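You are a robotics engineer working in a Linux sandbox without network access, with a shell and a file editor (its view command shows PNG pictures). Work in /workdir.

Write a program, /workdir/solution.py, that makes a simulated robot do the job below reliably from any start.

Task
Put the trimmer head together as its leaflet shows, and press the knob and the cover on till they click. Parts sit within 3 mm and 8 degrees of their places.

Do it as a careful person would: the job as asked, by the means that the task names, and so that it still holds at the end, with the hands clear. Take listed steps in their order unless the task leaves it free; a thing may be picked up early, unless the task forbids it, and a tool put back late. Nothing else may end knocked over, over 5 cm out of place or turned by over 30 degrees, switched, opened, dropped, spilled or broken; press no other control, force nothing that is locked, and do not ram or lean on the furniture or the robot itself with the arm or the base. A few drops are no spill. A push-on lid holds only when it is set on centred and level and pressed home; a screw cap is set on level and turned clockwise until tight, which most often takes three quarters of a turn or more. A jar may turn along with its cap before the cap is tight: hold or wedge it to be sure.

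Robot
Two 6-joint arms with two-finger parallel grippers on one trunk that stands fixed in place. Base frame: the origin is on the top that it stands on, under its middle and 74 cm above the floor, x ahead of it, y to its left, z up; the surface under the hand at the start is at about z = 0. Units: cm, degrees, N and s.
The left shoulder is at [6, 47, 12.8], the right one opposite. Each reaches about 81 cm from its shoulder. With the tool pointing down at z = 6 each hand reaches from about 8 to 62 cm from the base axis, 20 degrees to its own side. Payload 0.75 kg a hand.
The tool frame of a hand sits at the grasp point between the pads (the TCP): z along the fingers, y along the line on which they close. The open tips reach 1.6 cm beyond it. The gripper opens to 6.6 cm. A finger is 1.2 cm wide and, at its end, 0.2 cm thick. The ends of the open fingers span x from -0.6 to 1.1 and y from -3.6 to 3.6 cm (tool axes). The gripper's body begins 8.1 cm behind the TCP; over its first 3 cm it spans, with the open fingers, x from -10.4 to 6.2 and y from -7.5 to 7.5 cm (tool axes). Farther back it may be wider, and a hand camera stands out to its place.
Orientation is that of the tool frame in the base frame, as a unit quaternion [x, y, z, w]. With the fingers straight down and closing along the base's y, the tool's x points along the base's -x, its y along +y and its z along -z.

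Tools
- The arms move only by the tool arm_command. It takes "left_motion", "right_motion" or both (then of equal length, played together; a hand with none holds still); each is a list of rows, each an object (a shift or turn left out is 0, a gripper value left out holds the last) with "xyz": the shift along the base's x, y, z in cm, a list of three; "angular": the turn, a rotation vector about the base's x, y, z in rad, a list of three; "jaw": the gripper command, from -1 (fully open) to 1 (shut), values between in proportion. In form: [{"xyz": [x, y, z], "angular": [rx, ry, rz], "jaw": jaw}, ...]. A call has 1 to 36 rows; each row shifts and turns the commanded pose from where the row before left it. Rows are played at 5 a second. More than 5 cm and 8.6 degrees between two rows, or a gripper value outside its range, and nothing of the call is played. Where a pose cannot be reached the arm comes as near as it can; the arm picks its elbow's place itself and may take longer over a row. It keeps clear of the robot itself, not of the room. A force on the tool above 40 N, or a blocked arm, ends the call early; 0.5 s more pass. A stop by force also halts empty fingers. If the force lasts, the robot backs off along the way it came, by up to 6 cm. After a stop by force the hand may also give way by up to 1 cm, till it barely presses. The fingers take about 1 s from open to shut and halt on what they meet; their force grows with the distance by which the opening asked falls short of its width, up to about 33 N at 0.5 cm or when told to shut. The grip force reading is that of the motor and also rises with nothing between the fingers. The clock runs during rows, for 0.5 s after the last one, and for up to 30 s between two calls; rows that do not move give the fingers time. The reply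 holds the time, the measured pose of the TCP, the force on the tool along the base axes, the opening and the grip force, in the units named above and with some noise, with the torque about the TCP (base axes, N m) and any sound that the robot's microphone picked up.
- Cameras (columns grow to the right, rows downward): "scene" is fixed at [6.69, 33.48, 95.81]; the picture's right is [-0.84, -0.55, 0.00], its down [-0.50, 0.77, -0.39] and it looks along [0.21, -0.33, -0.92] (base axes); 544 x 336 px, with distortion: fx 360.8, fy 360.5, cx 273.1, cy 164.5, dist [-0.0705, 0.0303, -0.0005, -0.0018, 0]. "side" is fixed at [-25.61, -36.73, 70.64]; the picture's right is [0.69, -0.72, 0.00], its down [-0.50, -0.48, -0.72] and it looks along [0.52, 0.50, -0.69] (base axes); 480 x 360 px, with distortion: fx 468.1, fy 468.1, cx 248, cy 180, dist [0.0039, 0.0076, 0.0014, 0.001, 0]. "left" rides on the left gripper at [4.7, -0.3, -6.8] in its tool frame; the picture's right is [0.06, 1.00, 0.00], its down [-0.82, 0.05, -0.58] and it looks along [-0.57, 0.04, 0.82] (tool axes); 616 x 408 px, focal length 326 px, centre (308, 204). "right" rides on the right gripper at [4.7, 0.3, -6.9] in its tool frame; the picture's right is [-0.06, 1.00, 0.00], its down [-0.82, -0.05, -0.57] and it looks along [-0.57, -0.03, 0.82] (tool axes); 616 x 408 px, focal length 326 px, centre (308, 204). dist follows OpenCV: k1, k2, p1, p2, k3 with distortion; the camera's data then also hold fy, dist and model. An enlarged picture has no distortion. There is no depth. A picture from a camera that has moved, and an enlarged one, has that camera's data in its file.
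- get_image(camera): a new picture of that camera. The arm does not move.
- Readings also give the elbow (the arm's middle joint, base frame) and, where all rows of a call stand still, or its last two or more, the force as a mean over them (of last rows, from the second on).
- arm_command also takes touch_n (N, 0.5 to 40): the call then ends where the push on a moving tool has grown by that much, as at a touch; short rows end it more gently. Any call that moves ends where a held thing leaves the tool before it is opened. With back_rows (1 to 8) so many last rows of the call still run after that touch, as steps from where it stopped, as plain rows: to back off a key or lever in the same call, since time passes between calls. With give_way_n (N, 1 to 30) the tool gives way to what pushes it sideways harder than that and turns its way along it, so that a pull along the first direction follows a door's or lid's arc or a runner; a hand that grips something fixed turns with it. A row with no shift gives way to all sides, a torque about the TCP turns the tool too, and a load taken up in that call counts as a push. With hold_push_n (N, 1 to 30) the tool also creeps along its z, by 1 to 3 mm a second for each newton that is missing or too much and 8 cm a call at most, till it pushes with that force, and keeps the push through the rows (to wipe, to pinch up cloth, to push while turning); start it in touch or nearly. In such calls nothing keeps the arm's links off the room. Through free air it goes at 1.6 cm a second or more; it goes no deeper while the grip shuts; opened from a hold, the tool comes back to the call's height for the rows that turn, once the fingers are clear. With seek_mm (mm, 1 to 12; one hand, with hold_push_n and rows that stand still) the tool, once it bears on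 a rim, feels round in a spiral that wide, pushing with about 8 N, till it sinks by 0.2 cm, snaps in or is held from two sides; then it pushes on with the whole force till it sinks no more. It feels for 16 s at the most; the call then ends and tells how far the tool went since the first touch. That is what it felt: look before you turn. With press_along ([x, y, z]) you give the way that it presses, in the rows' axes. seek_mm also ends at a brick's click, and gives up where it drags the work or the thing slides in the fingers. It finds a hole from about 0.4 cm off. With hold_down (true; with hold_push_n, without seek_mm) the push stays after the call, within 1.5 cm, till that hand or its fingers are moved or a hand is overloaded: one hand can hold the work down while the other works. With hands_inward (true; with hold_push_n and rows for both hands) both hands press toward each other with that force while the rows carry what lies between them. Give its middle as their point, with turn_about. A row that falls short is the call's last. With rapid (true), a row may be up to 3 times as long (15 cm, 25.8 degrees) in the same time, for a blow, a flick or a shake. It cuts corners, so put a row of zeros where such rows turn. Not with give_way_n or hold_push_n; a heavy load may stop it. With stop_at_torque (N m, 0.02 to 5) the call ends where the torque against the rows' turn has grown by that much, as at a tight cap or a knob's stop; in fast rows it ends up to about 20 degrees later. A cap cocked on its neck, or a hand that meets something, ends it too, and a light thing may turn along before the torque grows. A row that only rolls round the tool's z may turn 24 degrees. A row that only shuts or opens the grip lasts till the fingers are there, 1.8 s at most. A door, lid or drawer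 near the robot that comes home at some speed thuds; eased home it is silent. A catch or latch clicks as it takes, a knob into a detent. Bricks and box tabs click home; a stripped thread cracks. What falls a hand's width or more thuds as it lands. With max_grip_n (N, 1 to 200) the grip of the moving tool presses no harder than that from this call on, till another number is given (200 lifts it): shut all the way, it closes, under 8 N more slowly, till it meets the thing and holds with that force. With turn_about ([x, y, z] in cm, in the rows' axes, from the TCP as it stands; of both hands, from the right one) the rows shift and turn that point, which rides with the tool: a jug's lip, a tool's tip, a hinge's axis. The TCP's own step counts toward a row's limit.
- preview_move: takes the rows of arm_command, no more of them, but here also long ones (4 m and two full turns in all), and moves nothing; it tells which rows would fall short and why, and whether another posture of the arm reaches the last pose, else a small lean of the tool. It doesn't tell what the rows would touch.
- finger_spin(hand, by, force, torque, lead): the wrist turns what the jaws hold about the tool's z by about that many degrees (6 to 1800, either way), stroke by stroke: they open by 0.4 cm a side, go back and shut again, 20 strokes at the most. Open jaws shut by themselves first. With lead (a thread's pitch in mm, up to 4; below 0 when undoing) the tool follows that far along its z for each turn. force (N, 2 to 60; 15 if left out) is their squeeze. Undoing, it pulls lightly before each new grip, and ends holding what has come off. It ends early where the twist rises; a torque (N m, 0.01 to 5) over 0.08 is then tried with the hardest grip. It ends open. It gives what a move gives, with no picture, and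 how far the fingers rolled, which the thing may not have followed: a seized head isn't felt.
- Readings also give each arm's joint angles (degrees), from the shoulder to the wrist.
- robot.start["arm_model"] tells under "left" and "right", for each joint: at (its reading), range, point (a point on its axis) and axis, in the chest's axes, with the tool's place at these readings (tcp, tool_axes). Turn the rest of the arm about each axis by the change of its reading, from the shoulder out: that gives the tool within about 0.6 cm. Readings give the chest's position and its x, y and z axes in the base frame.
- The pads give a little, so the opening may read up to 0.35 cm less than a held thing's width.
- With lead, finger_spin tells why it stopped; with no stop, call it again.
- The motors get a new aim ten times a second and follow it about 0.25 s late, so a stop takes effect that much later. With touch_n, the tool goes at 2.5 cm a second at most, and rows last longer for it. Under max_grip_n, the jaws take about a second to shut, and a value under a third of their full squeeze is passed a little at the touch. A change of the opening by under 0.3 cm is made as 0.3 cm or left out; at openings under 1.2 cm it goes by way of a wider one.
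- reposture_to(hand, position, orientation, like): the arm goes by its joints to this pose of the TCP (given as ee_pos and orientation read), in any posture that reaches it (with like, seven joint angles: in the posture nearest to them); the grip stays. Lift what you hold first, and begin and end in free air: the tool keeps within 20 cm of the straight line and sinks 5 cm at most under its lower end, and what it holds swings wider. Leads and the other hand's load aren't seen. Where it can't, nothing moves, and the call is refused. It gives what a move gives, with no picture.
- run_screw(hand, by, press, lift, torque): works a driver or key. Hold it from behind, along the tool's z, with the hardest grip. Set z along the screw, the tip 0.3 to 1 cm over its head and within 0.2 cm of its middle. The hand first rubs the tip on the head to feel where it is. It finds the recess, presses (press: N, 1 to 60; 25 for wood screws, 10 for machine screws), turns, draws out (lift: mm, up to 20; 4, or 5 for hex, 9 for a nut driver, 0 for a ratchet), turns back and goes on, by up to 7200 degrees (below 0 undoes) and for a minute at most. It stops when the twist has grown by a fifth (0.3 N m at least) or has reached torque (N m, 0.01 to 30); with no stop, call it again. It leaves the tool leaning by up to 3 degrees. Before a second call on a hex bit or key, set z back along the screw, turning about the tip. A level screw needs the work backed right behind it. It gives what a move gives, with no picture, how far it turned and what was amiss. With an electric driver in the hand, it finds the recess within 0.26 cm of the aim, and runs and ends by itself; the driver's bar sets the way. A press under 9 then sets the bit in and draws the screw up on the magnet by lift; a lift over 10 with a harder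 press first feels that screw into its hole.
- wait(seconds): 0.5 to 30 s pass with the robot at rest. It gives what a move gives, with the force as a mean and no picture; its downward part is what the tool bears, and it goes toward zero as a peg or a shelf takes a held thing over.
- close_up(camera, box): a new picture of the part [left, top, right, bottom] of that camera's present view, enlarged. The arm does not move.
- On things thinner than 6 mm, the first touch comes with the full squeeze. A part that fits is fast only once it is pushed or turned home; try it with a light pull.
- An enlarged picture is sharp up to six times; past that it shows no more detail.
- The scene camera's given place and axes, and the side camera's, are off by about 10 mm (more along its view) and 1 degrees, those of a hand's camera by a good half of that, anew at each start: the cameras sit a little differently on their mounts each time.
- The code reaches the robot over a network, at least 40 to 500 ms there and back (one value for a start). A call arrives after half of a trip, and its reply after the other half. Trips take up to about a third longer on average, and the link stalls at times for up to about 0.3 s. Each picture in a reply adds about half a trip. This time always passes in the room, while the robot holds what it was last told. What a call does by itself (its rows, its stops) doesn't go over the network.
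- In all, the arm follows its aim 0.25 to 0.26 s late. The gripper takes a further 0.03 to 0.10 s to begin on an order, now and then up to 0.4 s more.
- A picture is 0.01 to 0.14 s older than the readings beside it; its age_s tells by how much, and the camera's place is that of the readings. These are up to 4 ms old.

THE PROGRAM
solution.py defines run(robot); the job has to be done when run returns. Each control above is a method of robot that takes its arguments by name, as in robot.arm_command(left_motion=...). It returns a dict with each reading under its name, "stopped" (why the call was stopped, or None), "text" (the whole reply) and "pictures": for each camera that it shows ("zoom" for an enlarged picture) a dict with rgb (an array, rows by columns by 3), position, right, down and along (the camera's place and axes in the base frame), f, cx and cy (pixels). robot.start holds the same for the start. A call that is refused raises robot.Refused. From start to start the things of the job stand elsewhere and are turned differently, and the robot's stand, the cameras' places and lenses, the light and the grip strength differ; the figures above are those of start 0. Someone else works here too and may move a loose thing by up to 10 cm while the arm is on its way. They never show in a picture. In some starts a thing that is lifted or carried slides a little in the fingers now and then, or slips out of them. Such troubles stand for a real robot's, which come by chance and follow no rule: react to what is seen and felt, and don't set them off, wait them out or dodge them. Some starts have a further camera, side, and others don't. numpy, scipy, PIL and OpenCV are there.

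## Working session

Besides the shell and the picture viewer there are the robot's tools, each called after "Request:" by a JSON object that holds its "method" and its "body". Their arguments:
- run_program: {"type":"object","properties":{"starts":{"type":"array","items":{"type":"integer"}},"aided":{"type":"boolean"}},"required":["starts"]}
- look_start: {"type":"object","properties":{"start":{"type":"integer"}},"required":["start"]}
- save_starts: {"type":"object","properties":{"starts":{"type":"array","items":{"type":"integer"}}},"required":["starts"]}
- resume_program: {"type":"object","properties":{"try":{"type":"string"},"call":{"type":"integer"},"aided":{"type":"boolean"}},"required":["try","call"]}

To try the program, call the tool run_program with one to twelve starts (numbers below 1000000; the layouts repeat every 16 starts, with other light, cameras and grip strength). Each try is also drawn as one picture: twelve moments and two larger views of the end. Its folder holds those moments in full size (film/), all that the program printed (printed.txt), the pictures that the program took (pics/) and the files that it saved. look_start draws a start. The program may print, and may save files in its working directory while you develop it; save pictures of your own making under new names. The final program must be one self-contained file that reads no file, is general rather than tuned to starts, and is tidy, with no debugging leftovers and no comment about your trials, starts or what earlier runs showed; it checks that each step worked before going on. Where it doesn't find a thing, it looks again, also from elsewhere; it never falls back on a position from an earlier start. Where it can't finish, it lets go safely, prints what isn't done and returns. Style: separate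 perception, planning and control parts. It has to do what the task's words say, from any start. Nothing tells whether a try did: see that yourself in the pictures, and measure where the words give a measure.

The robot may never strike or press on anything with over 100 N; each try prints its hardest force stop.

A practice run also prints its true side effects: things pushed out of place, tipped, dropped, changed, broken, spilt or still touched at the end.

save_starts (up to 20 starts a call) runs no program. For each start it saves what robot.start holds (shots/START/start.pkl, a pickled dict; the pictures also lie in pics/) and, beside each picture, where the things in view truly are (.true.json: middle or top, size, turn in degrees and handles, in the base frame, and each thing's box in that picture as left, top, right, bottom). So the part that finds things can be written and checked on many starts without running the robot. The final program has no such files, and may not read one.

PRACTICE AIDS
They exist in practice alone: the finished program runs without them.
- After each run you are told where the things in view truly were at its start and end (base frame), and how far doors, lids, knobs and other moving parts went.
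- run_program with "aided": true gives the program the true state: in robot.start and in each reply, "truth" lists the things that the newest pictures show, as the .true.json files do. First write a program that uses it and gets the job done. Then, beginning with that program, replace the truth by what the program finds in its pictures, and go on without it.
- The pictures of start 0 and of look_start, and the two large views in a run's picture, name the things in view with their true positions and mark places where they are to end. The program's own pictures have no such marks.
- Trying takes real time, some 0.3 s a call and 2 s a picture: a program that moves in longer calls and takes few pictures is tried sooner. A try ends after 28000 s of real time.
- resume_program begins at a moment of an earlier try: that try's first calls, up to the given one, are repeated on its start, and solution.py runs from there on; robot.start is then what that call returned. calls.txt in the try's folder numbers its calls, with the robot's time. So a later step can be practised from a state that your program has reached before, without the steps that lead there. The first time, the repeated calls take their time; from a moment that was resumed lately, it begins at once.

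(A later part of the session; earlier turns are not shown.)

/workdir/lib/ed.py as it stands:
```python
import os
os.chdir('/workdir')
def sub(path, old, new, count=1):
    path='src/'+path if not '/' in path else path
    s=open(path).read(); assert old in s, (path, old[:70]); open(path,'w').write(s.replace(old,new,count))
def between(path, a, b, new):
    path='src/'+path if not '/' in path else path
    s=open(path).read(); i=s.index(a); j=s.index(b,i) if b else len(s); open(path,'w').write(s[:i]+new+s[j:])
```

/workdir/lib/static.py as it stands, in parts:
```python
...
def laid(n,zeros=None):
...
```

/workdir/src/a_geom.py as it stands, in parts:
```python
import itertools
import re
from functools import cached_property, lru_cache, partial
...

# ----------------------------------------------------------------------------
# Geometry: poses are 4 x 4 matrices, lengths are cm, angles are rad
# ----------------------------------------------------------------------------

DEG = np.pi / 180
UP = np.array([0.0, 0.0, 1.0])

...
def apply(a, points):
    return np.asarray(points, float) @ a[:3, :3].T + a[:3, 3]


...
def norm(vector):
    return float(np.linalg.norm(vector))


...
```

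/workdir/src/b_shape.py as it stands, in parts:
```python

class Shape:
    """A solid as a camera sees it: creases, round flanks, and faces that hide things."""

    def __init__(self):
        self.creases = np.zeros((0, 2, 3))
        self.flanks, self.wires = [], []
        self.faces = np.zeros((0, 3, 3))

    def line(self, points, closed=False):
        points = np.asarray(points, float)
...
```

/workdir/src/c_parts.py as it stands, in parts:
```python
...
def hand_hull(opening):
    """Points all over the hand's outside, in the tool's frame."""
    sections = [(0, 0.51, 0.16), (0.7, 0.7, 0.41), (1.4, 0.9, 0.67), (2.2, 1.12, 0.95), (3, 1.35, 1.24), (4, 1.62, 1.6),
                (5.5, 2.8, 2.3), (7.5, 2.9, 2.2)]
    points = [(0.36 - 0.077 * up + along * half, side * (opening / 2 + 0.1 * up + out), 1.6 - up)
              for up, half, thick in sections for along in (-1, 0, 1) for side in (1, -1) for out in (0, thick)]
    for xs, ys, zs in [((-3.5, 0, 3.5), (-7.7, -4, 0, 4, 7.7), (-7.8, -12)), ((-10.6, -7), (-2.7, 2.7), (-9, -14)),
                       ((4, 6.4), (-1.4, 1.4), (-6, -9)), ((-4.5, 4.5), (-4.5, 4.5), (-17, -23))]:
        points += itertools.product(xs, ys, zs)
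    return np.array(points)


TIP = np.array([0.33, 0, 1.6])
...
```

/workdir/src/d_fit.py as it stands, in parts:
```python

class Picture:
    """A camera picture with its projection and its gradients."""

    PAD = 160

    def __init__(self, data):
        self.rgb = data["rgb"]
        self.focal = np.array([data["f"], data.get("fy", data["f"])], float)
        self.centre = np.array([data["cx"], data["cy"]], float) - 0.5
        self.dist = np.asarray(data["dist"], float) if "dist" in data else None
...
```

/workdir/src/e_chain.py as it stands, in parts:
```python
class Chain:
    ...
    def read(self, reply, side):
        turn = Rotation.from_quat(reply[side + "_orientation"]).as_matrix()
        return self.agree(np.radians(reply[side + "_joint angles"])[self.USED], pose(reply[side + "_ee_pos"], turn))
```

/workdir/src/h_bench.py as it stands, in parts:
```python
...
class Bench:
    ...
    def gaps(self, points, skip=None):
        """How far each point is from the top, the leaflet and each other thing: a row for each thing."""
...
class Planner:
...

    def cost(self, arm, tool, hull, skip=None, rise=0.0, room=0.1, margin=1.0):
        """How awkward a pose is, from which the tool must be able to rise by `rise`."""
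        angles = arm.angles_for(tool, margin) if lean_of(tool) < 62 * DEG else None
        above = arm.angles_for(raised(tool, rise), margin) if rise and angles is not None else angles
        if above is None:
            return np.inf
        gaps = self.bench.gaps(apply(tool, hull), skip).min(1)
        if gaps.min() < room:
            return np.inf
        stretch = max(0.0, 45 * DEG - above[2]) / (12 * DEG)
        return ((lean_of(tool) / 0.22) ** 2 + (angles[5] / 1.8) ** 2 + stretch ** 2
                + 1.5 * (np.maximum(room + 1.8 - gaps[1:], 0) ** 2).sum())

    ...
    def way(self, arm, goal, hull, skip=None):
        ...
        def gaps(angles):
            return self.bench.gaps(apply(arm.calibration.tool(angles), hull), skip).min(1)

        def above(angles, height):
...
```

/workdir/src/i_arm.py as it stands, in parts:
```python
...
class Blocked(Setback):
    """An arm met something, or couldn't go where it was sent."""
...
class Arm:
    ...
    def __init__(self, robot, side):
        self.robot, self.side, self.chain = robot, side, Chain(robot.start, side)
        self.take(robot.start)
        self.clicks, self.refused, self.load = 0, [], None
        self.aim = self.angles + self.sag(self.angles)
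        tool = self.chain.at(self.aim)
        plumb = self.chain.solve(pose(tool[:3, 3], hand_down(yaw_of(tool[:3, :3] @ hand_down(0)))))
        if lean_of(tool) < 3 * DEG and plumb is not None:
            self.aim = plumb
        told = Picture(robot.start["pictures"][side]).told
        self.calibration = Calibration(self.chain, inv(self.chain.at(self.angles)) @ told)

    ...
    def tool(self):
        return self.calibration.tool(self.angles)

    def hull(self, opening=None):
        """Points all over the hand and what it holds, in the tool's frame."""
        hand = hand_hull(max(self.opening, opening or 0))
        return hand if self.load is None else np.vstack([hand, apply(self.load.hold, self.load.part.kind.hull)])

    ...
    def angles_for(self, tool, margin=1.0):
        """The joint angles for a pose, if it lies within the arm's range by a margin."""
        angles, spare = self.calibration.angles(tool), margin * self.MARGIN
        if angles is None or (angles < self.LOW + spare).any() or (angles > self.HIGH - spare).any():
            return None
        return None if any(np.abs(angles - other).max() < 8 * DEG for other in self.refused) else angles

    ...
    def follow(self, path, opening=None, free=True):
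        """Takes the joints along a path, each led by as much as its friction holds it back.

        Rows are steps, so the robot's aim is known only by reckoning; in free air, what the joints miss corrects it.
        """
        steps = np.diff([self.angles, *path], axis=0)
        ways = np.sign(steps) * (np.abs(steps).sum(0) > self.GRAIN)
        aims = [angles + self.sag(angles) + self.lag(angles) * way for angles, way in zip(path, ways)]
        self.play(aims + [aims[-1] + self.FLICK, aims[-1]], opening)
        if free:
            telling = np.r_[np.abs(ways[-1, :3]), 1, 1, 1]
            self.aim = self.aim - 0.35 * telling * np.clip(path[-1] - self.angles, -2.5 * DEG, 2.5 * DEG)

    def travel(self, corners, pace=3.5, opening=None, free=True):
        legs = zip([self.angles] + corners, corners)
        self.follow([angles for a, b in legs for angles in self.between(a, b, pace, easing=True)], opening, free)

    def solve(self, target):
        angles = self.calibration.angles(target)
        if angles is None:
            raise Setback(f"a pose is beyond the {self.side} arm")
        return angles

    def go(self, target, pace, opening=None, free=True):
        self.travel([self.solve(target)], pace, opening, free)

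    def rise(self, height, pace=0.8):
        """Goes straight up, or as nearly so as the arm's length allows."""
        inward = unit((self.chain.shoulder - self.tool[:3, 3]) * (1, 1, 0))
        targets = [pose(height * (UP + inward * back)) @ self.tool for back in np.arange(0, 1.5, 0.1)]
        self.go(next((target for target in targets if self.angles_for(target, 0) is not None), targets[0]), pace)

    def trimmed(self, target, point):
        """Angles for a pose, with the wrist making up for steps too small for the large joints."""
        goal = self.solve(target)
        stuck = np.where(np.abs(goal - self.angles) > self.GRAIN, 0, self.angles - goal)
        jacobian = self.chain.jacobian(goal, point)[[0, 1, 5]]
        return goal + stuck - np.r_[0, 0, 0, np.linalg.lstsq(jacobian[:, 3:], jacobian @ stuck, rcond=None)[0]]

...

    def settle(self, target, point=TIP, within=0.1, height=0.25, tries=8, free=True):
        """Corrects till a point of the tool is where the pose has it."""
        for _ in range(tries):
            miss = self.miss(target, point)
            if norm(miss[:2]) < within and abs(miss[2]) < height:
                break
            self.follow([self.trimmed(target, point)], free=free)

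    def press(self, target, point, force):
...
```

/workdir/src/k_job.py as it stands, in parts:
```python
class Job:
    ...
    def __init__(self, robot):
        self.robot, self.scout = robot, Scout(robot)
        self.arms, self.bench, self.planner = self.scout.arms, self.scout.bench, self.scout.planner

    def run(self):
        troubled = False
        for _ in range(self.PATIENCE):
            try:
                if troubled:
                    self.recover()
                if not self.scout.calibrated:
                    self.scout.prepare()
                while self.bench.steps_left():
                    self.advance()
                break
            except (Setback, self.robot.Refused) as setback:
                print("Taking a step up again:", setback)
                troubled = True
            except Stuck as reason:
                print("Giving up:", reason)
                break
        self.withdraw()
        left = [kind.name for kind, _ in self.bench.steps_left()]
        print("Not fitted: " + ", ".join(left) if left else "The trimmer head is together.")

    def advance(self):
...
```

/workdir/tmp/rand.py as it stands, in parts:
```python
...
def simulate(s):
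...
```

```bash
cd /workdir && cat > tmp/e1.py <<'EOF'
import sys; sys.path.insert(0,'lib')
from ed import *
sub('src/c_parts.py','''    for xs, ys, zs in [((-3.5, 0, 3.5), (-7.7, -4, 0, 4, 7.7), (-7.8, -12)), ((-10.6, -7), (-2.7, 2.7), (-9, -14)),
                       ((4, 6.4), (-1.4, 1.4), (-6, -9)), ((-4.5, 4.5), (-4.5, 4.5), (-17, -23))]:
''','''    for xs, ys, zs in [((-3.5, 0, 3.5), np.linspace(-7.7, 7.7, 8), (-7.8,)), ((-3.5, 3.5), (-7.7, 0, 7.7), (-10, -12)),
                       ((-10.6, -8.3, -6), (-2.7, -0.9, 0.9, 2.7), (-9,)), ((-10.6,), (-2.7, -0.9, 0.9, 2.7), (-11.5, -14)),
                       ((4, 6.4), (-1.4, 0, 1.4), (-6, -9)), ((-4.5, 4.5), (-4.5, 4.5), (-17, -23))]:
''')
sub('src/h_bench.py','''    def cost(self, arm, tool, hull,''','''    def gaps(self, tool, hull, skip):
        """How far the hand is from each thing; its body keeps farther off, since things may pass between its points."""
        return (self.bench.gaps(apply(tool, hull), skip) - 0.9 * (hull[:, 2] < -5.95)).min(1)

    def cost(self, arm, tool, hull,''')
sub('src/h_bench.py','''        gaps = self.bench.gaps(apply(tool, hull), skip).min(1)
''','''        gaps = self.gaps(tool, hull, skip)
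''')
sub('src/h_bench.py','''            return self.bench.gaps(apply(arm.calibration.tool(angles), hull), skip).min(1)
''','''            return self.gaps(arm.calibration.tool(angles), hull, skip)
''')
sub('src/i_arm.py','''        self.clicks, self.refused, self.load = 0, [], None
''','''        self.clicks, self.refused, self.load, self.drift = 0, [], None, 0.0
''')
sub('src/i_arm.py','''            self.aim = self.aim - 0.35 * telling * np.clip(path[-1] - self.angles, -2.5 * DEG, 2.5 * DEG)
''','''            self.correct(0.35 * telling * np.clip(path[-1] - self.angles, -2.5 * DEG, 2.5 * DEG))

    def correct(self, amount):
        self.aim, self.drift = self.aim - amount, self.drift + amount
''')
sub('src/i_arm.py','''        self.go(next((target for target in targets if self.angles_for(target, 0) is not None), targets[0]), pace)
''','''        target = next((target for target in targets if self.angles_for(target, 0) is not None), targets[0])
        self.travel([np.clip(self.solve(target), self.LOW, self.HIGH)], pace)
''')
sub('src/i_arm.py','''    def settle(self, target, point=TIP, within=0.1, height=0.25, tries=8, free=True):
        """Corrects till a point of the tool is where the pose has it."""
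        for _ in range(tries):
            miss = self.miss(target, point)
            if norm(miss[:2]) < within and abs(miss[2]) < height:
                break
            self.follow([self.trimmed(target, point)], free=free)
''','''    def settle(self, target, point=TIP, within=0.1, height=0.25, tries=8):
        """Corrects till a point of the tool is where the pose has it, but doesn't push on against something."""
        first, drift = norm(self.miss(target, point)), self.drift
        for count in range(tries):
            miss = self.miss(target, point)
            if norm(miss[:2]) < within and abs(miss[2]) < height:
                break
            if count > 1 and norm(miss) > max(0.6, 0.85 * first):
                self.correct(drift - self.drift)
                self.refused.append(self.angles)
                raise Blocked(f"something holds the {self.side} hand up")
            self.follow([self.trimmed(target, point)])
''')
EOF
python3 tmp/e1.py && grep -n "settle(" src/*.py exp/*.py; sed -n 455,462p <(grep -v '^$' runs/036_start10/notes.txt) | cut -c1-160; grep -n '^\[45[6-9]\]\|^\[46[01]\]\|^\[31[89]\]\|^\[32[0-3]\]' runs/036_start10/notes.txt | cut -c1-170; grep -n '^\[14[3-8]\]' runs/034_start97/notes.txt | cut -c1-170
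```

```text
src/i_arm.py:167:    def settle(self, target, point=TIP, within=0.1, height=0.25, tries=8):
src/k_job.py:85:        arm.settle(raised(tool, clear), within=0.15)
src/k_job.py:88:        arm.settle(tool)
src/k_job.py:161:            arm.settle(goal(kind.entry + 0.7, first), load.hold[:3, 3])
src/k_job.py:164:            arm.settle(goal(kind.entry + 0.25, first, shift), load.hold[:3, 3], 0.04, 0.15, 10)
exp/base.py:38:        a.go(grasp(W,kind.height-kind.hold+1.2),1.5,opening=op); a.settle(grasp(W,kind.height-kind.hold+1.2),within=.15); W=s.see(a,kind,W,.5)
exp/base.py:39:        a.go(grasp(W),0.7); a.settle(grasp(W),within=.1); W=s.see(a,kind,W,.4)
exp/ins.py:26:    a.go(T(entry+.8),1); a.settle(T(entry+.8),pt,.1); H,hold=both(x,a,kind,hold,H,inside)
exp/ins.py:27:    a.go(T(entry+.25),.3); ok=a.settle(T(entry+.25),pt,within,.15,12); print(' settled',ok,rel(a,hold,H@p))
exp/settle.py:9:            A.go(T); m0=A.miss(T,TIP); n=len(robot.log); ok=A.settle(T); n=len(robot.log)-n; m1=A.miss(T,TIP)
exp/settle.py:10:            T2=pose((0,0,-3))@T; A.go(T2,0.6); m2=A.miss(T2,TIP); n2=len(robot.log); ok2=A.settle(T2); n2=len(robot.log)-n2
[425]     r 7r tip [16.2  -7.22  1.19] w3.6 [-0.5, -4.4, 1.3]  
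[427]   find#178 r spring TRAC 0.69 n764 at [16.21 -7.17 -0.01] yaw 7.5 d [-0.02 -0.02 -0.01] [ 0.3 -0.1  0.1]
[428]     r 6r tip [16.22 -7.14  1.11] w1.89 [0.6, 1.3, 2.6]  
[430]   find#179 r spring TRAC 0.66 n692 at [16.17 -7.15 -0.11] yaw 6.4 d [-0.03  0.03 -0.11] [ 0.2  0.1 -1. ]
[431]     r 5r tip [16.24 -7.21  2.56] w1.89 [-0.2, 0.4, -5.1]  part [16.19 -7.22  1.45] t0.2 y6.3 
[431] FIT right  cpu 135
[431] PEER right  cpu 135
[432]     r 14r tip [30.63 -1.79  6.09] w1.89 [-5.5, -9.1, -0.4]  part [30.58 -1.82  4.98] t0.3 y33.7 
339:[318]     l 4r tip [35.22 -1.02  2.75] w0.87 [-5.1, 8.2, -2.0]  part [35.22 -1.2   2.15] t0.4 y4.5 
340:[318] LET_GO left cpu 96
341:[319]     l 6r tip [35.31 -1.26  2.75] w2.28 [7.5, -11.4, 0.1]  
342:[320]     l 6r tip [35.5  -1.49  5.89] w2.28 [4.5, -6.3, -1.4]  
343:[320] SITS left eyelet cpu 96
344:[321]     l 7r tip [31.07  2.47 12.09] w6.53 [4.9, -7.5, 0.1]  
345:[323]   find#139 l housing TRAC 0.80 n677 at [30.47 -1.6   0.01] yaw 5.0 d [ 0.02 -0.01  0.01] [-0. -0.  0.]
490:[456]     r 4r tip [30.63 -1.71  3.  ] w1.89 [5.8, 10.2, 0.6]  part [30.6  -1.71  1.65] t0.2 y34.6 
491:[456] LET_GO right cpu 140
492:[457]     r 6r tip [30.66 -1.66  2.99] w3.28 [4.9, 8.9, 0.3]  
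493:[458]     r 6r tip [30.79 -1.42  6.19] w3.28 [0.5, 3.0, -0.2]  
494:[458] SITS right spring cpu 140
495:[459]     r 9r tip [28.7  -6.71 12.67] w6.58 [3.4, 7.1, -0.5]  
496:[461]   find#189 r housing TRAC 0.81 n1073 at [30.59 -1.71  0.03] yaw 3.5 d [-0.01  0.    0.03] [ 0.  -0.3 -0.6]
159:[144]   find#75 l eyelet HELD 0.82 n220 at [38.59 -6.23  6.42] yaw 36.8 d [-0.1   0.05 -0.02] [0.2 0.5 0.2]
160:[144]   find#76 l eyelet HELD 0.82 n218 at [38.58 -6.23  6.43] yaw 36.8 d [-0.1   0.05 -0.02] [0.1 0.5 0.2]
161:[144]   find#77 l housing TRAC 0.81 n335 at [42.51 -3.31 -0.  ] yaw 36.2 d [ 0.05  0.   -0.  ] [-0.   0.  -0.1]
162:[145]     l 3r tip [38.61 -6.07  6.46] w0.86 [6.1, -10.0, 0.6]  part [38.52 -6.04  5.78] t0.3 y36.1 
163:[146]     l 5r tip [38.68 -6.18  5.33] w0.86 [1.0, -2.9, 3.7]  part [38.58 -6.15  4.65] t0.1 y36.2 
164:[148]   find#78 l eyelet HELD 0.81 n217 at [38.59 -6.19  4.64] yaw 35.9 d [-0.01 -0.01 -0.01] [-0.   0.2 -0.3]
165:[148]   find#79 l eyelet HELD 0.81 n216 at [38.59 -6.19  4.64] yaw 35.9 d [-0.01 -0.01 -0.01] [-0.   0.2 -0.3]
166:[148]   find#80 l housing TRAC 0.79 n309 at [42.52 -3.3  -0.02] yaw 36.2 d [ 0.    0.01 -0.02] [-0.  0.  0.]
```

```bash
cd /workdir && cp tmp/rand0.txt tmp/rand_old.txt && cat > tmp/nat.py <<'EOF'
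import sys
src=open('/workdir/tmp/rand.py').read().split("if __name__")[0]
exec(src)
for n in range(16):
    s=laid(n)
    if s.bench.missing: print(n,'missing',[p.kind.name for p in s.bench.missing]); continue
    ok,out=simulate(s); print(n,'ok  ' if ok else 'FAIL',' '.join(out),flush=True)
EOF
head -3 tmp/rand_old.txt; (timeout 550 python3 tmp/nat.py > tmp/nat.txt 2>&1 &) ; timeout 550 python3 tmp/rand.py 50 75 > tmp/rand1.txt 2>&1; cat tmp/nat.txt; diff <(sed -n 2,27p tmp/rand_old.txt) <(sed -n 2,27p tmp/rand1.txt)
```

```text
reach 62.14563026087801 gaps [2.6 3.  3.  3.4 3.6 3.9 3.9 4.1 4.2 4.4 4.6 4.9 5.  5.  5.3 9. ] leaflet [50.905  4.554  0.061] [4.346 8.864 0.15 ]
50 ok   [ 35. -15.] eye/l10* eye/r0 eye/l0* eye/r0 hub/l0* hub/r0 spr/r0 spo/l0* spo/r0 kno/r0 cov/r20
51 ok   [34. 18.] eye/l10 eye/r10* eye/l0 hub/l30* hub/l0 spr/l10 spo/l10 kno/r0* kno/l0 cov/r0* cov/l0
0 ok   eye/l0* eye/r0 eye/l0 hub/l0 spr/l0 spo/l0 kno/r0 cov/r10
1 ok   eye/l20 eye/l20 hub/l0* hub/r0 spr/l20 spo/l20 kno/r10 cov/r10
2 ok   eye/l0 eye/l0 hub/l20 spr/l0 spo/l0 kno/r20* kno/l0 cov/l10
3 ok   eye/r0 eye/r20 hub/l20 spr/l20 spo/l20 kno/r0 cov/r0
4 ok   eye/l20 eye/l10 hub/r0 spr/l0 spo/l0 kno/r0 cov/r0
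5 ok   eye/l0 eye/l30* eye/l0 hub/l10 spr/l0 spo/l0 kno/r30* kno/l0 cov/r0
6 ok   eye/l10 eye/l0 hub/r30* hub/l0 spr/l20 spo/l0 kno/l0 cov/r0* cov/l0
7 ok   eye/l0 eye/l10 hub/l10 spr/l0 spo/l0 kno/l0 cov/r0* cov/l0
8 ok   eye/l0 eye/l0 hub/l0 spr/r0 spo/l0 kno/r0 cov/r0
9 ok   eye/l0 eye/r10* eye/r20 hub/r10 spr/r10 spo/l20 kno/r10 cov/r30* cov/r10
10 ok   eye/l0 eye/l0 hub/l0 spr/l10 spo/l0 kno/r20 cov/r20
11 ok   eye/l0 eye/l0 hub/l0 spr/l10 spo/l0 kno/r10 cov/r10
12 ok   eye/l0 eye/r0* eye/l0 hub/l0 spr/r10 spo/l0 kno/r20 cov/r10
13 ok   eye/l0 eye/l0 hub/l10 spr/l0 spo/l0 kno/l0 cov/l20
14 ok   eye/r10 eye/l10 hub/l0 spr/l0 spo/l0 kno/l0 cov/r0
15 ok   hou/r0* eye/r0 eye/r0 hub/l10* hub/r0 spr/l0* spr/r0 spo/r20 kno/l30* kno/r0 cov/r20
8c8
< 57 ok   [38. 17.] eye/l0 eye/l10 hub/l10 spr/l0 spo/l0 kno/l0 cov/r20* cov/l0
---
> 57 ok   [38. 17.] eye/l0 eye/l10 hub/l10 spr/l10 spo/l0 kno/l0 cov/r20* cov/l0
13c13
< 62 ok   [23.  2.] eye/l10 eye/l0 hub/l0 spr/l0 spo/l0 kno/r20 cov/r0
---
> 62 ok   [23.  2.] eye/l10 eye/r10 hub/l0 spr/l0 spo/l0 kno/r20 cov/r0
26d25
< 75 ok   [36.  7.] eye/l0 eye/r10 hub/l20 spr/l0 spo/l0 kno/r20 cov/r20
```

```bash
cd /workdir && grep -n "SETBACK" -B14 -A12 runs/036_start7/notes.txt | cut -c1-170 | head -60
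```

```text
160-[154]   find#57 l spring REST 0.76 n463 at [54.37 30.88  0.01] yaw -80.3 d [-0.38  0.13  0.01] [ -0.   -0.  -80.3]
161-[154] TAKE right cover   cpu 55
162-[155]     l 13r tip [27.67 46.97 26.56] w6.58 [4.9, -1.4, 3.9]  
163-[156]     r 13r tip [ 28.83 -22.48  11.04] w6.61 [-1.4, -2.5, 0.3]  
164-[158]   find#58 r cover PROP 0.85 n388 at [ 29.29 -22.25   0.18] yaw -77.9 d [ 0.04  0.03 -0.02] [0.1 0.  0. ]
165-[159]     r 7r tip [ 29.21 -22.02   4.11] w6.61 [0.4, 1.5, 2.8]  
166-[160]   find#59 r cover PROP 0.83 n396 at [ 29.29 -22.3    0.21] yaw -78.1 d [-0.   -0.05  0.03] [-0.1 -0.1 -0.2]
167-[161]     r 7r tip [ 29.35 -22.25   1.88] w6.61 [-0.6, -1.1, 2.0]  
168-[162]     r 3r tip [ 29.21 -22.17   1.82] w6.61 [-0.7, -1.4, -2.0]  
169-[163]   find#60 r cover PROP 0.81 n451 at [ 29.3  -22.3    0.21] yaw -78.2 d [ 0.01  0.   -0.  ] [ 0.1 -0.  -0. ]
170-[164]     r 6r tip [ 29.21 -22.21   1.85] w5.32 [-2.2, -2.1, 0.4]  
171-[165]   find#61 r cover PROP 0.81 n435 at [ 29.24 -22.3    0.23] yaw -78.3 d [-0.05 -0.    0.02] [-0.   0.3 -0.2]
172-[166]     r 5r tip [ 29.14 -22.34   3.16] w5.32 [-1.1, -1.4, -5.4]  part [ 29.17 -22.43   1.54] t5.7 y-78.7 
173-[166] PUT right  cpu 56
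174:[167] SETBACK the cover slipped out of the fingers
175-[167] RECOVER cpu 56
176-[168]     l 6r tip [27.57 47.01 26.45] w6.58 [-0.5, -0.1, -0.9]  
177-[169]     r 6r tip [ 28.27 -21.64   5.53] w4.72 [1.4, 0.9, 1.0]  
178-[170]     r 7r tip [ 28.19 -21.71   8.43] w4.72 [-0.8, 0.9, -3.8]  
179-[170] RUMMAGE cover cpu 56
180-[171]     r 15r tip [ 27.76 -47.14  26.34] w4.72 [0.0, 1.0, -3.7]  
181-[172]     l 21r tip [20.84  1.5  12.14] w6.58 [-2.3, 8.5, -2.3]  
182-[174]   find#62 l housing TRAC 0.79 n676 at [16.69 -1.45  0.07] yaw 66.2 d [ 0.05 -0.03  0.07] [-0.1  0.1  0.1]
183-[175]   find#63 l cover PROP 0.43 n524 at [16.7  -1.43  2.64] yaw 61.8 d [ 0.01  0.02 -0.36] [ 0.2  0.  -4.4]
184-[176]     l 28r tip [27.71 46.91 26.48] w6.58 [4.3, -1.1, 3.8]  
185-[177]     r 12r tip [ 26.39 -23.99  17.93] w6.61 [-4.5, -4.9, -2.7]  
186-[178] SCAN right cpu 62
--
417-[397] LET_GO left cpu 134
418-[398]     l 6r tip [26.89 -4.6   0.69] w2.27 [-3.2, 8.7, 0.6]  
419-[399]     l 6r tip [26.88 -4.64  2.9 ] w2.27 [-0.8, 1.0, -4.6]  
420-[400]     l 32r tip [27.67 46.94 26.45] w2.27 [-0.6, -2.5, -4.0]  
421-[401]     r 17r tip [25.08 -8.52 22.69] w6.61 [-1.8, -5.6, -2.2]  
422-[402] SCAN right cpu 134
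423-[403]   find#164 r eyelet REST 0.82 n177 at [26.95 -4.42 -0.02] yaw 30.2 d [-0.05 -0.17 -0.02] [ 0.  -0.  30.2]
424-[403]   find#165 r hub REST 0.19 n368 at [26.35 -4.81 -0.01] yaw -0.0 d [-0.65 -0.56 -0.01] [ 0. -0. -0.]
425-[403]   find#166 r spring REST 0.25 n460 at [26.95 -4.52 -0.  ] yaw -30.3 d [-0.05 -0.27 -0.  ] [ -0.    0.  -30.3]
426-[403] TAKE right eyelet   cpu 137
427-[404]     r 16r tip [28.22 -6.47  9.35] w6.61 [0.7, 3.2, 2.7]  
428-[406]   find#167 r eyelet TRAC 0.81 n185 at [26.93 -4.41 -0.03] yaw 30.2 d [-0.02  0.01 -0.03] [ 0.  0. -0.]
429-[407]     r 7r tip [26.97 -4.46  2.66] w3.01 [-0.1, -1.8, 2.9]  
430-[409]   find#168 r eyelet TRAC 0.04 n331 at [27.95 -4.79 -0.  ] yaw 30.7 d [ 1.03 -0.38 -0.  ] [-0.   0.   0.5]
431:[409] SETBACK the eyelet is not where it was
432-[409] RECOVER cpu 138
433-[410]     l 6r tip [27.69 47.   26.64] w3.67 [1.4, -0.8, -1.2]  
434-[411]     r 6r tip [26.97 -4.43  2.59] w4.41 [0.2, 0.5, 2.5]  
435-[412]     r 7r tip [26.92 -4.48  5.57] w4.41 [0.8, 0.7, -4.4]  
436-[413]     r 15r tip [25.07 -8.28 22.73] w6.61 [-4.0, -9.6, -5.8]  
437-[414] SCAN right cpu 138
438-[414] OVERVIEW cpu 139
439-[415]     r 22r tip [ 27.66 -46.83  26.48] w6.61 [2.6, 0.8, 1.1]  
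440-[418]     r 7r tip [ 36.46 -55.97  23.04] w6.61 [-6.4, 2.3, -4.3]  
441-[419] SCAN right cpu 140
442-[420]     r 4r tip [ 31.4  -55.88  23.2 ] w6.61 [5.7, -1.9, 4.1]  
443-[421] SCAN right cpu 140
```

```bash
cd /workdir && cat > tmp/e2.py <<'EOF'
import sys; sys.path.insert(0,'lib')
from ed import *
sub('src/a_geom.py','''import itertools
''','''"""Puts a string trimmer's head together: two eyelets, hub, spring, spool, knob and cover, in that order.

The parts are found by fitting models of their edges to the hand cameras' pictures. The housing serves to calibrate
the arms. A planner chooses the arm and the grasp for each part, and has it set down on the way where no one arm can
both take and fit it. Each step is checked, and taken up again if it went wrong.
"""

import itertools
''')
sub('src/b_shape.py','''class Shape:
''','''# ----------------------------------------------------------------------------
# Models of the parts and of the hand
# ----------------------------------------------------------------------------

class Shape:
''')
sub('src/d_fit.py','''class Picture:
''','''# ----------------------------------------------------------------------------
# Perception: fitting models to pictures, and calibrating the arms by them
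# ----------------------------------------------------------------------------

class Picture:
''')
sub('src/k_job.py','''            except (Setback, self.robot.Refused) as setback:
                print("Taking a step up again:", setback)
                troubled = True
            except Stuck as reason:
                print("Giving up:", reason)
                break
''','''            except Stuck as reason:
                print("Giving up:", reason)
                break
            except self.mishaps as setback:
                print("Taking a step up again:", setback)
                troubled = True
''')
sub('src/k_job.py','''            except (Setback, self.robot.Refused) as setback:
                print("Could not''','''            except self.mishaps as setback:
                print("Could not''')
sub('src/k_job.py','''self.scout.bench, self.scout.planner
''','''self.scout.bench, self.scout.planner
        self.mishaps = (Setback, robot.Refused, ArithmeticError, ValueError, cv2.error)
''')
EOF
python3 tmp/e2.py && cat mk.sh && ./mk.sh exp/dbg.py && python3 -c "
import numpy as np; print(np.linalg.LinAlgError.__mro__)"; grep -n "class Logged" -A28 solution.py | head -50
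```

```text
#!/bin/bash
cd /workdir; if [ -n "$1" ]; then cat src/*.py exp/log.py "$@" > solution.py; else cat src/*.py > solution.py; fi; python3 -m py_compile solution.py
(<class 'numpy.linalg.LinAlgError'>, <class 'ValueError'>, <class 'Exception'>, <class 'BaseException'>, <class 'object'>)
1965:class Logged:
1966-    def __init__(s, robot):
1967-        s._r = robot; s.start = robot.start; s.Refused = robot.Refused; s.tag = ''
1968-        s.log = [dict(name='start', kw={}, r={k: v for k, v in robot.start.items() if k != 'pictures'}, pics=robot.start.get('pictures'), tag='')]
1969-    def __getattr__(s, name):
1970-        f = getattr(s._r, name)
1971-        def call(**kw):
1972-            r = f(**kw)
1973-            s.log.append(dict(name=name, kw=kw, r={k: v for k, v in r.items() if k != 'pictures'}, pics=None, tag=s.tag))
1974-            return r
1975-        return call
1976-    def save(s, **more):
1977-        pickle.dump(s.log, open('log.pkl', 'wb'))
1978-        if more: pickle.dump(more, open('more.pkl', 'wb'))
1979-
1980-
1981-import time, traceback, resource
1982-LIMIT = 1000; KEEP = []; CALLS = {'depth': 0}
1983-def _wrap(cls, name, show):
1984-    f = getattr(cls, name)
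1985-    def g(self, *a, **k):
1986-        r = f(self, *a, **k); show(self, r, *a, **k); return r
1987-    setattr(cls, name, g)
1988-def _dump(x):
1989-    with open('keep.pkl','ab') as f: pickle.dump(x,f)
1990-def _note(*a): print(f'[{len(LOG.log)}]', *a, file=NOTES); NOTES.flush()
1991-def _find(s, fit, kind, guesses, doubt, spread, others=(), shape=None, picture=None, any_turn=False):
1992-    p = fit.picture; d = gap(guesses[0], fit.found)
1993-    nm = [k for k in ('RESTING', 'PROPPED', 'TRACKED', 'UNKNOWN', 'HELD', 'SEATED') if globals()[k] is spread]
```

Request:
{"method": "run_program", "body": {"starts": [129,145,161,177,193,123,139,155,171,187,119,135]}}

```text
start 129: the program ran to its end; ended at 701 s after 413 calls; force stops 0; side effects: none; picture: runs/037_start129/film.png
truly, at the start (base frame, cm): trimmer head housing middle [42.6, -3.3, 1.9], turned -144.0 degrees; line eyelet middle [47.8, 16.3, 0.9], turned 1.0 degrees; line eyelet middle [44.0, 12.2, 0.9], turned 146.0 degrees; drive hub middle [26.5, 26.7, 1.1], turned -114.0 degrees; bump spring middle [26.5, 12.5, 1.3], turned -118.0 degrees; wound spool middle [14.9, 8.1, 2.2], turned -93.0 degrees; bump knob middle [18.8, -10.4, 1.4], turned 20.0 degrees; spool cover middle [43.9, -19.7, 1.3], turned -31.0 degrees; trimmer head leaflet middle [64.9, 3.4, 13.3], turned -86.0 degrees
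truly, at the end (base frame, cm): trimmer head housing middle [42.8, -3.5, 1.9], turned -131.0 degrees; line eyelet middle [39.6, -7.2, 2.9], turned 49.0 degrees; line eyelet middle [45.9, 0.2, 2.9], turned -131.0 degrees; drive hub middle [42.8, -3.5, 1.5], turned 169.0 degrees; bump spring middle [42.8, -3.5, 3.1], turned -145.0 degrees; wound spool middle [42.8, -3.6, 3.1], turned -43.0 degrees; bump knob middle [42.8, -3.6, 5.0], turned -5.0 degrees; spool cover middle [42.8, -3.5, 4.3], turned 49.0 degrees
The trimmer head is together.
calls 414 clock 570.1 cpu 126 MB 318 zeros [-0.9 -0.  -0.   3.1 -0.  -1.3] [-0.7 -0.4  0.2  2.   0.1  0.2]

start 145: the program ran to its end; ended at 845 s after 508 calls; force stops 0; side effects: none; picture: runs/037_start145/film.png
truly, at the start (base frame, cm): trimmer head housing middle [42.6, -3.3, 1.9], turned -144.0 degrees; line eyelet middle [47.8, 16.3, 0.9], turned 1.0 degrees; line eyelet middle [44.0, 12.2, 0.9], turned 146.0 degrees; drive hub middle [26.5, 26.7, 1.1], turned -114.0 degrees; bump spring middle [26.5, 12.5, 1.3], turned -118.0 degrees; wound spool middle [14.9, 8.1, 2.2], turned -93.0 degrees; bump knob middle [18.8, -10.4, 1.4], turned 20.0 degrees; spool cover middle [43.9, -19.7, 1.3], turned -31.0 degrees; trimmer head leaflet middle [64.9, 3.4, 13.3], turned -86.0 degrees
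truly, at the end (base frame, cm): trimmer head housing middle [41.7, -3.6, 1.9], turned -146.0 degrees; line eyelet middle [37.7, -6.4, 2.9], turned -146.0 degrees; line eyelet middle [45.7, -1.0, 2.9], turned 34.0 degrees; drive hub middle [41.7, -3.6, 1.5], turned -146.0 degrees; bump spring middle [41.7, -3.5, 3.1], turned -145.0 degrees; wound spool middle [41.7, -3.6, 3.1], turned -44.0 degrees; bump knob middle [41.7, -3.6, 5.0], turned -6.0 degrees; spool cover middle [41.7, -3.6, 4.3], turned 34.0 degrees
Taking a step up again: the eyelet is not where it was
The trimmer head is together.
calls 509 clock 726.1 cpu 160 MB 369 zeros [-0.9 -0.  -0.2  3.1 -0.  -1.4] [-0.5 -0.1 -0.1  2.   0.1  0.5]

start 161: the program ran to its end; ended at 934 s after 495 calls; force stops 0; side effects: none; picture: runs/037_start161/film.png
truly, at the start (base frame, cm): trimmer head housing middle [42.6, -3.3, 1.9], turned -144.0 degrees; line eyelet middle [47.8, 16.3, 0.9], turned 1.0 degrees; line eyelet middle [44.0, 12.2, 0.9], turned 146.0 degrees; drive hub middle [26.5, 26.7, 1.1], turned -114.0 degrees; bump spring middle [26.5, 12.5, 1.3], turned -118.0 degrees; wound spool middle [14.9, 8.1, 2.2], turned -93.0 degrees; bump knob middle [18.8, -10.4, 1.4], turned 20.0 degrees; spool cover middle [43.9, -19.7, 1.3], turned -31.0 degrees; trimmer head leaflet middle [64.9, 3.4, 13.3], turned -86.0 degrees
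truly, at the end (base frame, cm): trimmer head housing middle [42.2, -2.9, 1.9], turned -133.0 degrees; line eyelet middle [38.9, -6.5, 2.9], turned -133.0 degrees; line eyelet middle [45.6, 0.6, 2.9], turned -132.0 degrees; wound spool middle [42.3, -2.9, 3.1], turned -46.0 degrees; bump knob middle [42.3, -2.9, 5.0], turned -54.0 degrees; spool cover middle [42.2, -2.9, 4.3], turned 47.0 degrees
Taking a step up again: something holds the right hand up
Taking a step up again: the knob is not where it was
The trimmer head is together.
calls 496 clock 774.6 cpu 129 MB 289 zeros [-0.7  0.1 -0.1  3.  -0.  -1. ] [-0.6 -0.2  0.1  2.   0.1  0.6]

start 177: the program ran to its end; ended at 747 s after 412 calls; force stops 0; side effects: none; picture: runs/037_start177/film.png
truly, at the start (base frame, cm): trimmer head housing middle [42.6, -3.3, 1.9], turned -144.0 degrees; line eyelet middle [47.8, 16.3, 0.9], turned 1.0 degrees; line eyelet middle [44.0, 12.2, 0.9], turned 146.0 degrees; drive hub middle [26.5, 26.7, 1.1], turned -114.0 degrees; bump spring middle [26.5, 12.5, 1.3], turned -118.0 degrees; wound spool middle [14.9, 8.1, 2.2], turned -93.0 degrees; bump knob middle [18.8, -10.4, 1.4], turned 20.0 degrees; spool cover middle [43.9, -19.7, 1.3], turned -31.0 degrees; trimmer head leaflet middle [64.9, 3.4, 13.3], turned -86.0 degrees
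truly, at the end (base frame, cm): trimmer head housing middle [42.4, -3.4, 1.9], turned -132.0 degrees; line eyelet middle [39.1, -7.0, 2.9], turned -132.0 degrees; line eyelet middle [45.6, 0.2, 2.9], turned -132.0 degrees; drive hub middle [42.4, -3.4, 1.5], turned 168.0 degrees; bump spring middle [42.4, -3.4, 3.1], turned -124.0 degrees; wound spool middle [42.4, -3.5, 3.1], turned -45.0 degrees; bump knob middle [42.4, -3.5, 5.0], turned -6.0 degrees; spool cover middle [42.4, -3.4, 4.3], turned 49.0 degrees
Taking a step up again: the spring is not where it was
The trimmer head is together.
calls 413 clock 614.5 cpu 122 MB 359 zeros [-0.8  0.  -0.1  3.1 -0.  -1.2] [-0.6 -0.3  0.2  2.   0.1  0.3]

start 193: the program ran to its end; ended at 811 s after 418 calls; force stops 0; side effects: none; picture: runs/037_start193/film.png
truly, at the start (base frame, cm): trimmer head housing middle [42.6, -3.3, 1.9], turned -144.0 degrees; line eyelet middle [47.8, 16.3, 0.9], turned 1.0 degrees; line eyelet middle [44.0, 12.2, 0.9], turned 146.0 degrees; drive hub middle [26.5, 26.7, 1.1], turned -114.0 degrees; bump spring middle [26.5, 12.5, 1.3], turned -118.0 degrees; wound spool middle [14.9, 8.1, 2.2], turned -93.0 degrees; bump knob middle [18.8, -10.4, 1.4], turned 20.0 degrees; spool cover middle [43.9, -19.7, 1.3], turned -31.0 degrees; trimmer head leaflet middle [64.9, 3.4, 13.3], turned -86.0 degrees
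truly, at the end (base frame, cm): trimmer head housing middle [42.6, -2.8, 1.9], turned -135.0 degrees; line eyelet middle [39.2, -6.2, 2.9], turned -135.0 degrees; line eyelet middle [46.0, 0.6, 2.9], turned -135.0 degrees; drive hub middle [42.6, -2.9, 1.5], turned 166.0 degrees; bump spring middle [42.6, -2.8, 3.1], turned -112.0 degrees; wound spool middle [42.6, -2.8, 3.1], turned -48.0 degrees; bump knob middle [42.6, -2.8, 5.0], turned -9.0 degrees; spool cover middle [42.6, -2.8, 4.3], turned 45.0 degrees
The trimmer head is together.
calls 419 clock 647.8 cpu 123 MB 329 zeros [-0.8 -0.  -0.1  3.1  0.  -1.2] [-0.7 -0.3  0.1  2.   0.1  0.3]

start 123: the program ran to its end; ended at 868 s after 399 calls; force stops 0; side effects: none; picture: runs/037_start123/film.png
truly, at the start (base frame, cm): trimmer head housing middle [25.8, 6.9, 1.9], turned -32.0 degrees; line eyelet middle [11.1, 29.5, 0.9], turned -71.0 degrees; line eyelet middle [36.3, 27.4, 0.9], turned -91.0 degrees; drive hub middle [22.3, 31.0, 1.1], turned 158.0 degrees; bump spring middle [45.6, 0.4, 1.3], turned -55.0 degrees; wound spool middle [41.9, 43.9, 2.2], turned 6.0 degrees; bump knob middle [21.4, -10.1, 1.4], turned 153.0 degrees; spool cover middle [43.7, -18.0, 1.3], turned 83.0 degrees; trimmer head leaflet middle [67.4, 7.6, 13.3], turned -84.0 degrees
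truly, at the end (base frame, cm): trimmer head housing middle [25.9, 7.4, 1.9], turned -34.0 degrees; line eyelet middle [30.0, 4.8, 2.9], turned -34.0 degrees; line eyelet middle [21.9, 10.0, 2.9], turned 147.0 degrees; drive hub middle [25.9, 7.4, 1.5], turned 147.0 degrees; bump spring middle [25.9, 7.4, 3.1], turned -33.0 degrees; wound spool middle [25.9, 7.3, 3.1], turned -46.0 degrees; bump knob middle [25.9, 7.3, 5.0], turned 163.0 degrees; spool cover middle [25.9, 7.4, 4.3], turned 147.0 degrees
The trimmer head is together.
calls 400 clock 768.1 cpu 116 MB 230 zeros [ 1.6  0.  -0.4 -2.4 -2.1 -5. ] [ 0.1  0.2 -0.2 -2.5  1.4 -2.3]

start 139: the program ran to its end; ended at 672 s after 402 calls; force stops 0; side effects: none; picture: runs/037_start139/film.png
truly, at the start (base frame, cm): trimmer head housing middle [25.8, 6.9, 1.9], turned -32.0 degrees; line eyelet middle [11.1, 29.5, 0.9], turned -71.0 degrees; line eyelet middle [36.3, 27.4, 0.9], turned -91.0 degrees; drive hub middle [22.3, 31.0, 1.1], turned 158.0 degrees; bump spring middle [45.6, 0.4, 1.3], turned -55.0 degrees; wound spool middle [41.9, 43.9, 2.2], turned 6.0 degrees; bump knob middle [21.4, -10.1, 1.4], turned 153.0 degrees; spool cover middle [43.7, -18.0, 1.3], turned 83.0 degrees; trimmer head leaflet middle [67.4, 7.6, 13.3], turned -84.0 degrees
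truly, at the end (base frame, cm): trimmer head housing middle [26.2, 6.8, 1.9], turned -33.0 degrees; line eyelet middle [30.2, 4.2, 2.9], turned -33.0 degrees; line eyelet middle [22.2, 9.5, 2.9], turned 147.0 degrees; drive hub middle [26.2, 6.8, 1.5], turned 146.0 degrees; bump spring middle [26.2, 6.8, 3.1], turned -32.0 degrees; wound spool middle [26.2, 6.8, 3.1], turned -43.0 degrees; bump knob middle [26.2, 6.8, 5.0], turned 163.0 degrees; spool cover middle [26.2, 6.8, 4.3], turned 148.0 degrees
The trimmer head is together.
calls 403 clock 595.2 cpu 120 MB 246 zeros [ 1.6  0.  -0.4 -2.4 -2.1 -4.8] [ 0.1  0.3 -0.1 -2.5  1.5 -2.5]

start 155: the program ran to its end; ended at 742 s after 441 calls; force stops 0; side effects: none; picture: runs/037_start155/film.png
truly, at the start (base frame, cm): trimmer head housing middle [25.8, 6.9, 1.9], turned -32.0 degrees; line eyelet middle [11.1, 29.5, 0.9], turned -71.0 degrees; line eyelet middle [36.3, 27.4, 0.9], turned -91.0 degrees; drive hub middle [22.3, 31.0, 1.1], turned 158.0 degrees; bump spring middle [45.6, 0.4, 1.3], turned -55.0 degrees; wound spool middle [41.9, 43.9, 2.2], turned 6.0 degrees; bump knob middle [21.4, -10.1, 1.4], turned 153.0 degrees; spool cover middle [43.7, -18.0, 1.3], turned 83.0 degrees; trimmer head leaflet middle [67.4, 7.6, 13.3], turned -84.0 degrees
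truly, at the end (base frame, cm): trimmer head housing middle [25.8, 7.4, 1.9], turned -33.0 degrees; line eyelet middle [29.9, 4.7, 2.9], turned -33.0 degrees; line eyelet middle [21.7, 10.0, 2.9], turned 146.0 degrees; drive hub middle [25.8, 7.4, 1.5], turned 147.0 degrees; bump spring middle [25.8, 7.5, 3.1], turned -30.0 degrees; wound spool middle [25.8, 7.4, 3.1], turned -43.0 degrees; bump knob middle [25.8, 7.4, 5.0], turned 163.0 degrees; spool cover middle [25.8, 7.4, 4.3], turned 148.0 degrees
The trimmer head is together.
calls 442 clock 660.1 cpu 139 MB 246 zeros [ 1.7  0.  -0.4 -2.5 -2.2 -5.4] [ 0.1  0.3 -0.2 -2.5  1.3 -2.2]

start 171: the program ran to its end; ended at 705 s after 407 calls; force stops 0; side effects: none; picture: runs/037_start171/film.png
truly, at the start (base frame, cm): trimmer head housing middle [25.8, 6.9, 1.9], turned -32.0 degrees; line eyelet middle [11.1, 29.5, 0.9], turned -71.0 degrees; line eyelet middle [36.3, 27.4, 0.9], turned -91.0 degrees; drive hub middle [22.3, 31.0, 1.1], turned 158.0 degrees; bump spring middle [45.6, 0.4, 1.3], turned -55.0 degrees; wound spool middle [41.9, 43.9, 2.2], turned 6.0 degrees; bump knob middle [21.4, -10.1, 1.4], turned 153.0 degrees; spool cover middle [43.7, -18.0, 1.3], turned 83.0 degrees; trimmer head leaflet middle [67.4, 7.6, 13.3], turned -84.0 degrees
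truly, at the end (base frame, cm): trimmer head housing middle [25.5, 6.5, 1.9], turned -34.0 degrees; line eyelet middle [29.6, 3.7, 2.9], turned -34.0 degrees; line eyelet middle [21.5, 9.1, 2.9], turned 146.0 degrees; bump spring middle [25.6, 6.5, 3.1], turned -36.0 degrees; wound spool middle [25.5, 6.4, 3.1], turned -43.0 degrees; bump knob middle [25.5, 6.4, 5.0], turned 163.0 degrees; spool cover middle [25.5, 6.5, 4.3], turned 147.0 degrees
The trimmer head is together.
calls 408 clock 627.8 cpu 121 MB 246 zeros [ 1.4  0.  -0.4 -2.5 -2.2 -5.1] [ 0.2  0.4 -0.3 -2.5  1.4 -2.4]

start 187: the program ran to its end; ended at 862 s after 451 calls; force stops 0; side effects: none; picture: runs/037_start187/film.png
truly, at the start (base frame, cm): trimmer head housing middle [25.8, 6.9, 1.9], turned -32.0 degrees; line eyelet middle [11.1, 29.5, 0.9], turned -71.0 degrees; line eyelet middle [36.3, 27.4, 0.9], turned -91.0 degrees; drive hub middle [22.3, 31.0, 1.1], turned 158.0 degrees; bump spring middle [45.6, 0.4, 1.3], turned -55.0 degrees; wound spool middle [41.9, 43.9, 2.2], turned 6.0 degrees; bump knob middle [21.4, -10.1, 1.4], turned 153.0 degrees; spool cover middle [43.7, -18.0, 1.3], turned 83.0 degrees; trimmer head leaflet middle [67.4, 7.6, 13.3], turned -84.0 degrees
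truly, at the end (base frame, cm): trimmer head housing middle [25.5, 6.6, 1.9], turned -34.0 degrees; line eyelet middle [29.5, 3.9, 2.9], turned 146.0 degrees; line eyelet middle [21.5, 9.3, 2.9], turned 146.0 degrees; drive hub middle [25.5, 6.6, 1.5], turned 146.0 degrees; bump spring middle [25.5, 6.5, 3.1], turned -40.0 degrees; wound spool middle [25.5, 6.5, 3.1], turned -43.0 degrees; bump knob middle [25.5, 6.5, 5.0], turned 163.0 degrees; spool cover middle [25.5, 6.6, 4.3], turned 147.0 degrees
Taking a step up again: the eyelet is not where it was
The trimmer head is together.
calls 452 clock 786.6 cpu 138 MB 243 zeros [ 1.6  0.1 -0.5 -2.5 -2.1 -5.2] [ 0.2  0.4 -0.2 -2.5  1.4 -2.4]

start 119: the program ran to its end; ended at 779 s after 405 calls; force stops 0; side effects: none; picture: runs/037_start119/film.png
truly, at the start (base frame, cm): trimmer head housing middle [36.6, 23.9, 1.9], turned -48.0 degrees; line eyelet middle [16.7, 9.5, 0.9], turned 106.0 degrees; line eyelet middle [22.5, 22.8, 0.9], turned 59.0 degrees; drive hub middle [44.1, 5.7, 1.1], turned -92.0 degrees; bump spring middle [33.9, 11.1, 1.3], turned 137.0 degrees; wound spool middle [22.0, 39.9, 2.2], turned -73.0 degrees; bump knob middle [32.4, 2.3, 1.4], turned 74.0 degrees; spool cover middle [28.9, -22.4, 1.4], turned -78.0 degrees; trimmer head leaflet middle [59.2, -7.7, 13.3], turned -83.0 degrees
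truly, at the end (base frame, cm): trimmer head housing middle [35.7, 23.6, 1.9], turned -49.0 degrees; line eyelet middle [32.6, 27.3, 2.9], turned 130.0 degrees; line eyelet middle [38.9, 19.9, 2.9], turned -50.0 degrees; wound spool middle [35.7, 23.6, 3.1], turned -109.0 degrees; bump knob middle [35.7, 23.6, 5.0], turned 98.0 degrees; spool cover middle [35.7, 23.6, 4.3], turned -50.0 degrees
The trimmer head is together.
calls 406 clock 778.5 cpu 120 MB 340 zeros [-0.3 -0.1 -0.1 -0.6  0.5 -4. ] [-0.9 -0.1 -0.6  4.3 -0.5 -0.4]

start 135: the program ran to its end; ended at 904 s after 431 calls; force stops 0; side effects: none; picture: runs/037_start135/film.png
truly, at the start (base frame, cm): trimmer head housing middle [36.6, 23.9, 1.9], turned -48.0 degrees; line eyelet middle [16.7, 9.5, 0.9], turned 106.0 degrees; line eyelet middle [22.5, 22.8, 0.9], turned 59.0 degrees; drive hub middle [44.1, 5.7, 1.1], turned -92.0 degrees; bump spring middle [33.9, 11.1, 1.3], turned 137.0 degrees; wound spool middle [22.0, 39.9, 2.2], turned -73.0 degrees; bump knob middle [32.4, 2.3, 1.4], turned 74.0 degrees; spool cover middle [28.9, -22.4, 1.4], turned -78.0 degrees; trimmer head leaflet middle [59.2, -7.7, 13.3], turned -83.0 degrees
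truly, at the end (base frame, cm): trimmer head housing middle [36.3, 24.1, 1.9], turned -48.0 degrees; line eyelet middle [33.1, 27.7, 2.9], turned -48.0 degrees; line eyelet middle [39.6, 20.5, 2.9], turned 132.0 degrees; wound spool middle [36.3, 24.1, 3.1], turned -116.0 degrees; bump knob middle [36.3, 24.1, 5.0], turned 86.0 degrees; spool cover middle [36.3, 24.1, 4.3], turned -49.0 degrees
The trimmer head is together.
calls 432 clock 903.7 cpu 123 MB 337 zeros [-0.2 -0.1 -0.2 -0.7  0.6 -4.1] [-0.9 -0.1 -0.6  4.4 -0.5 -0.3]
```

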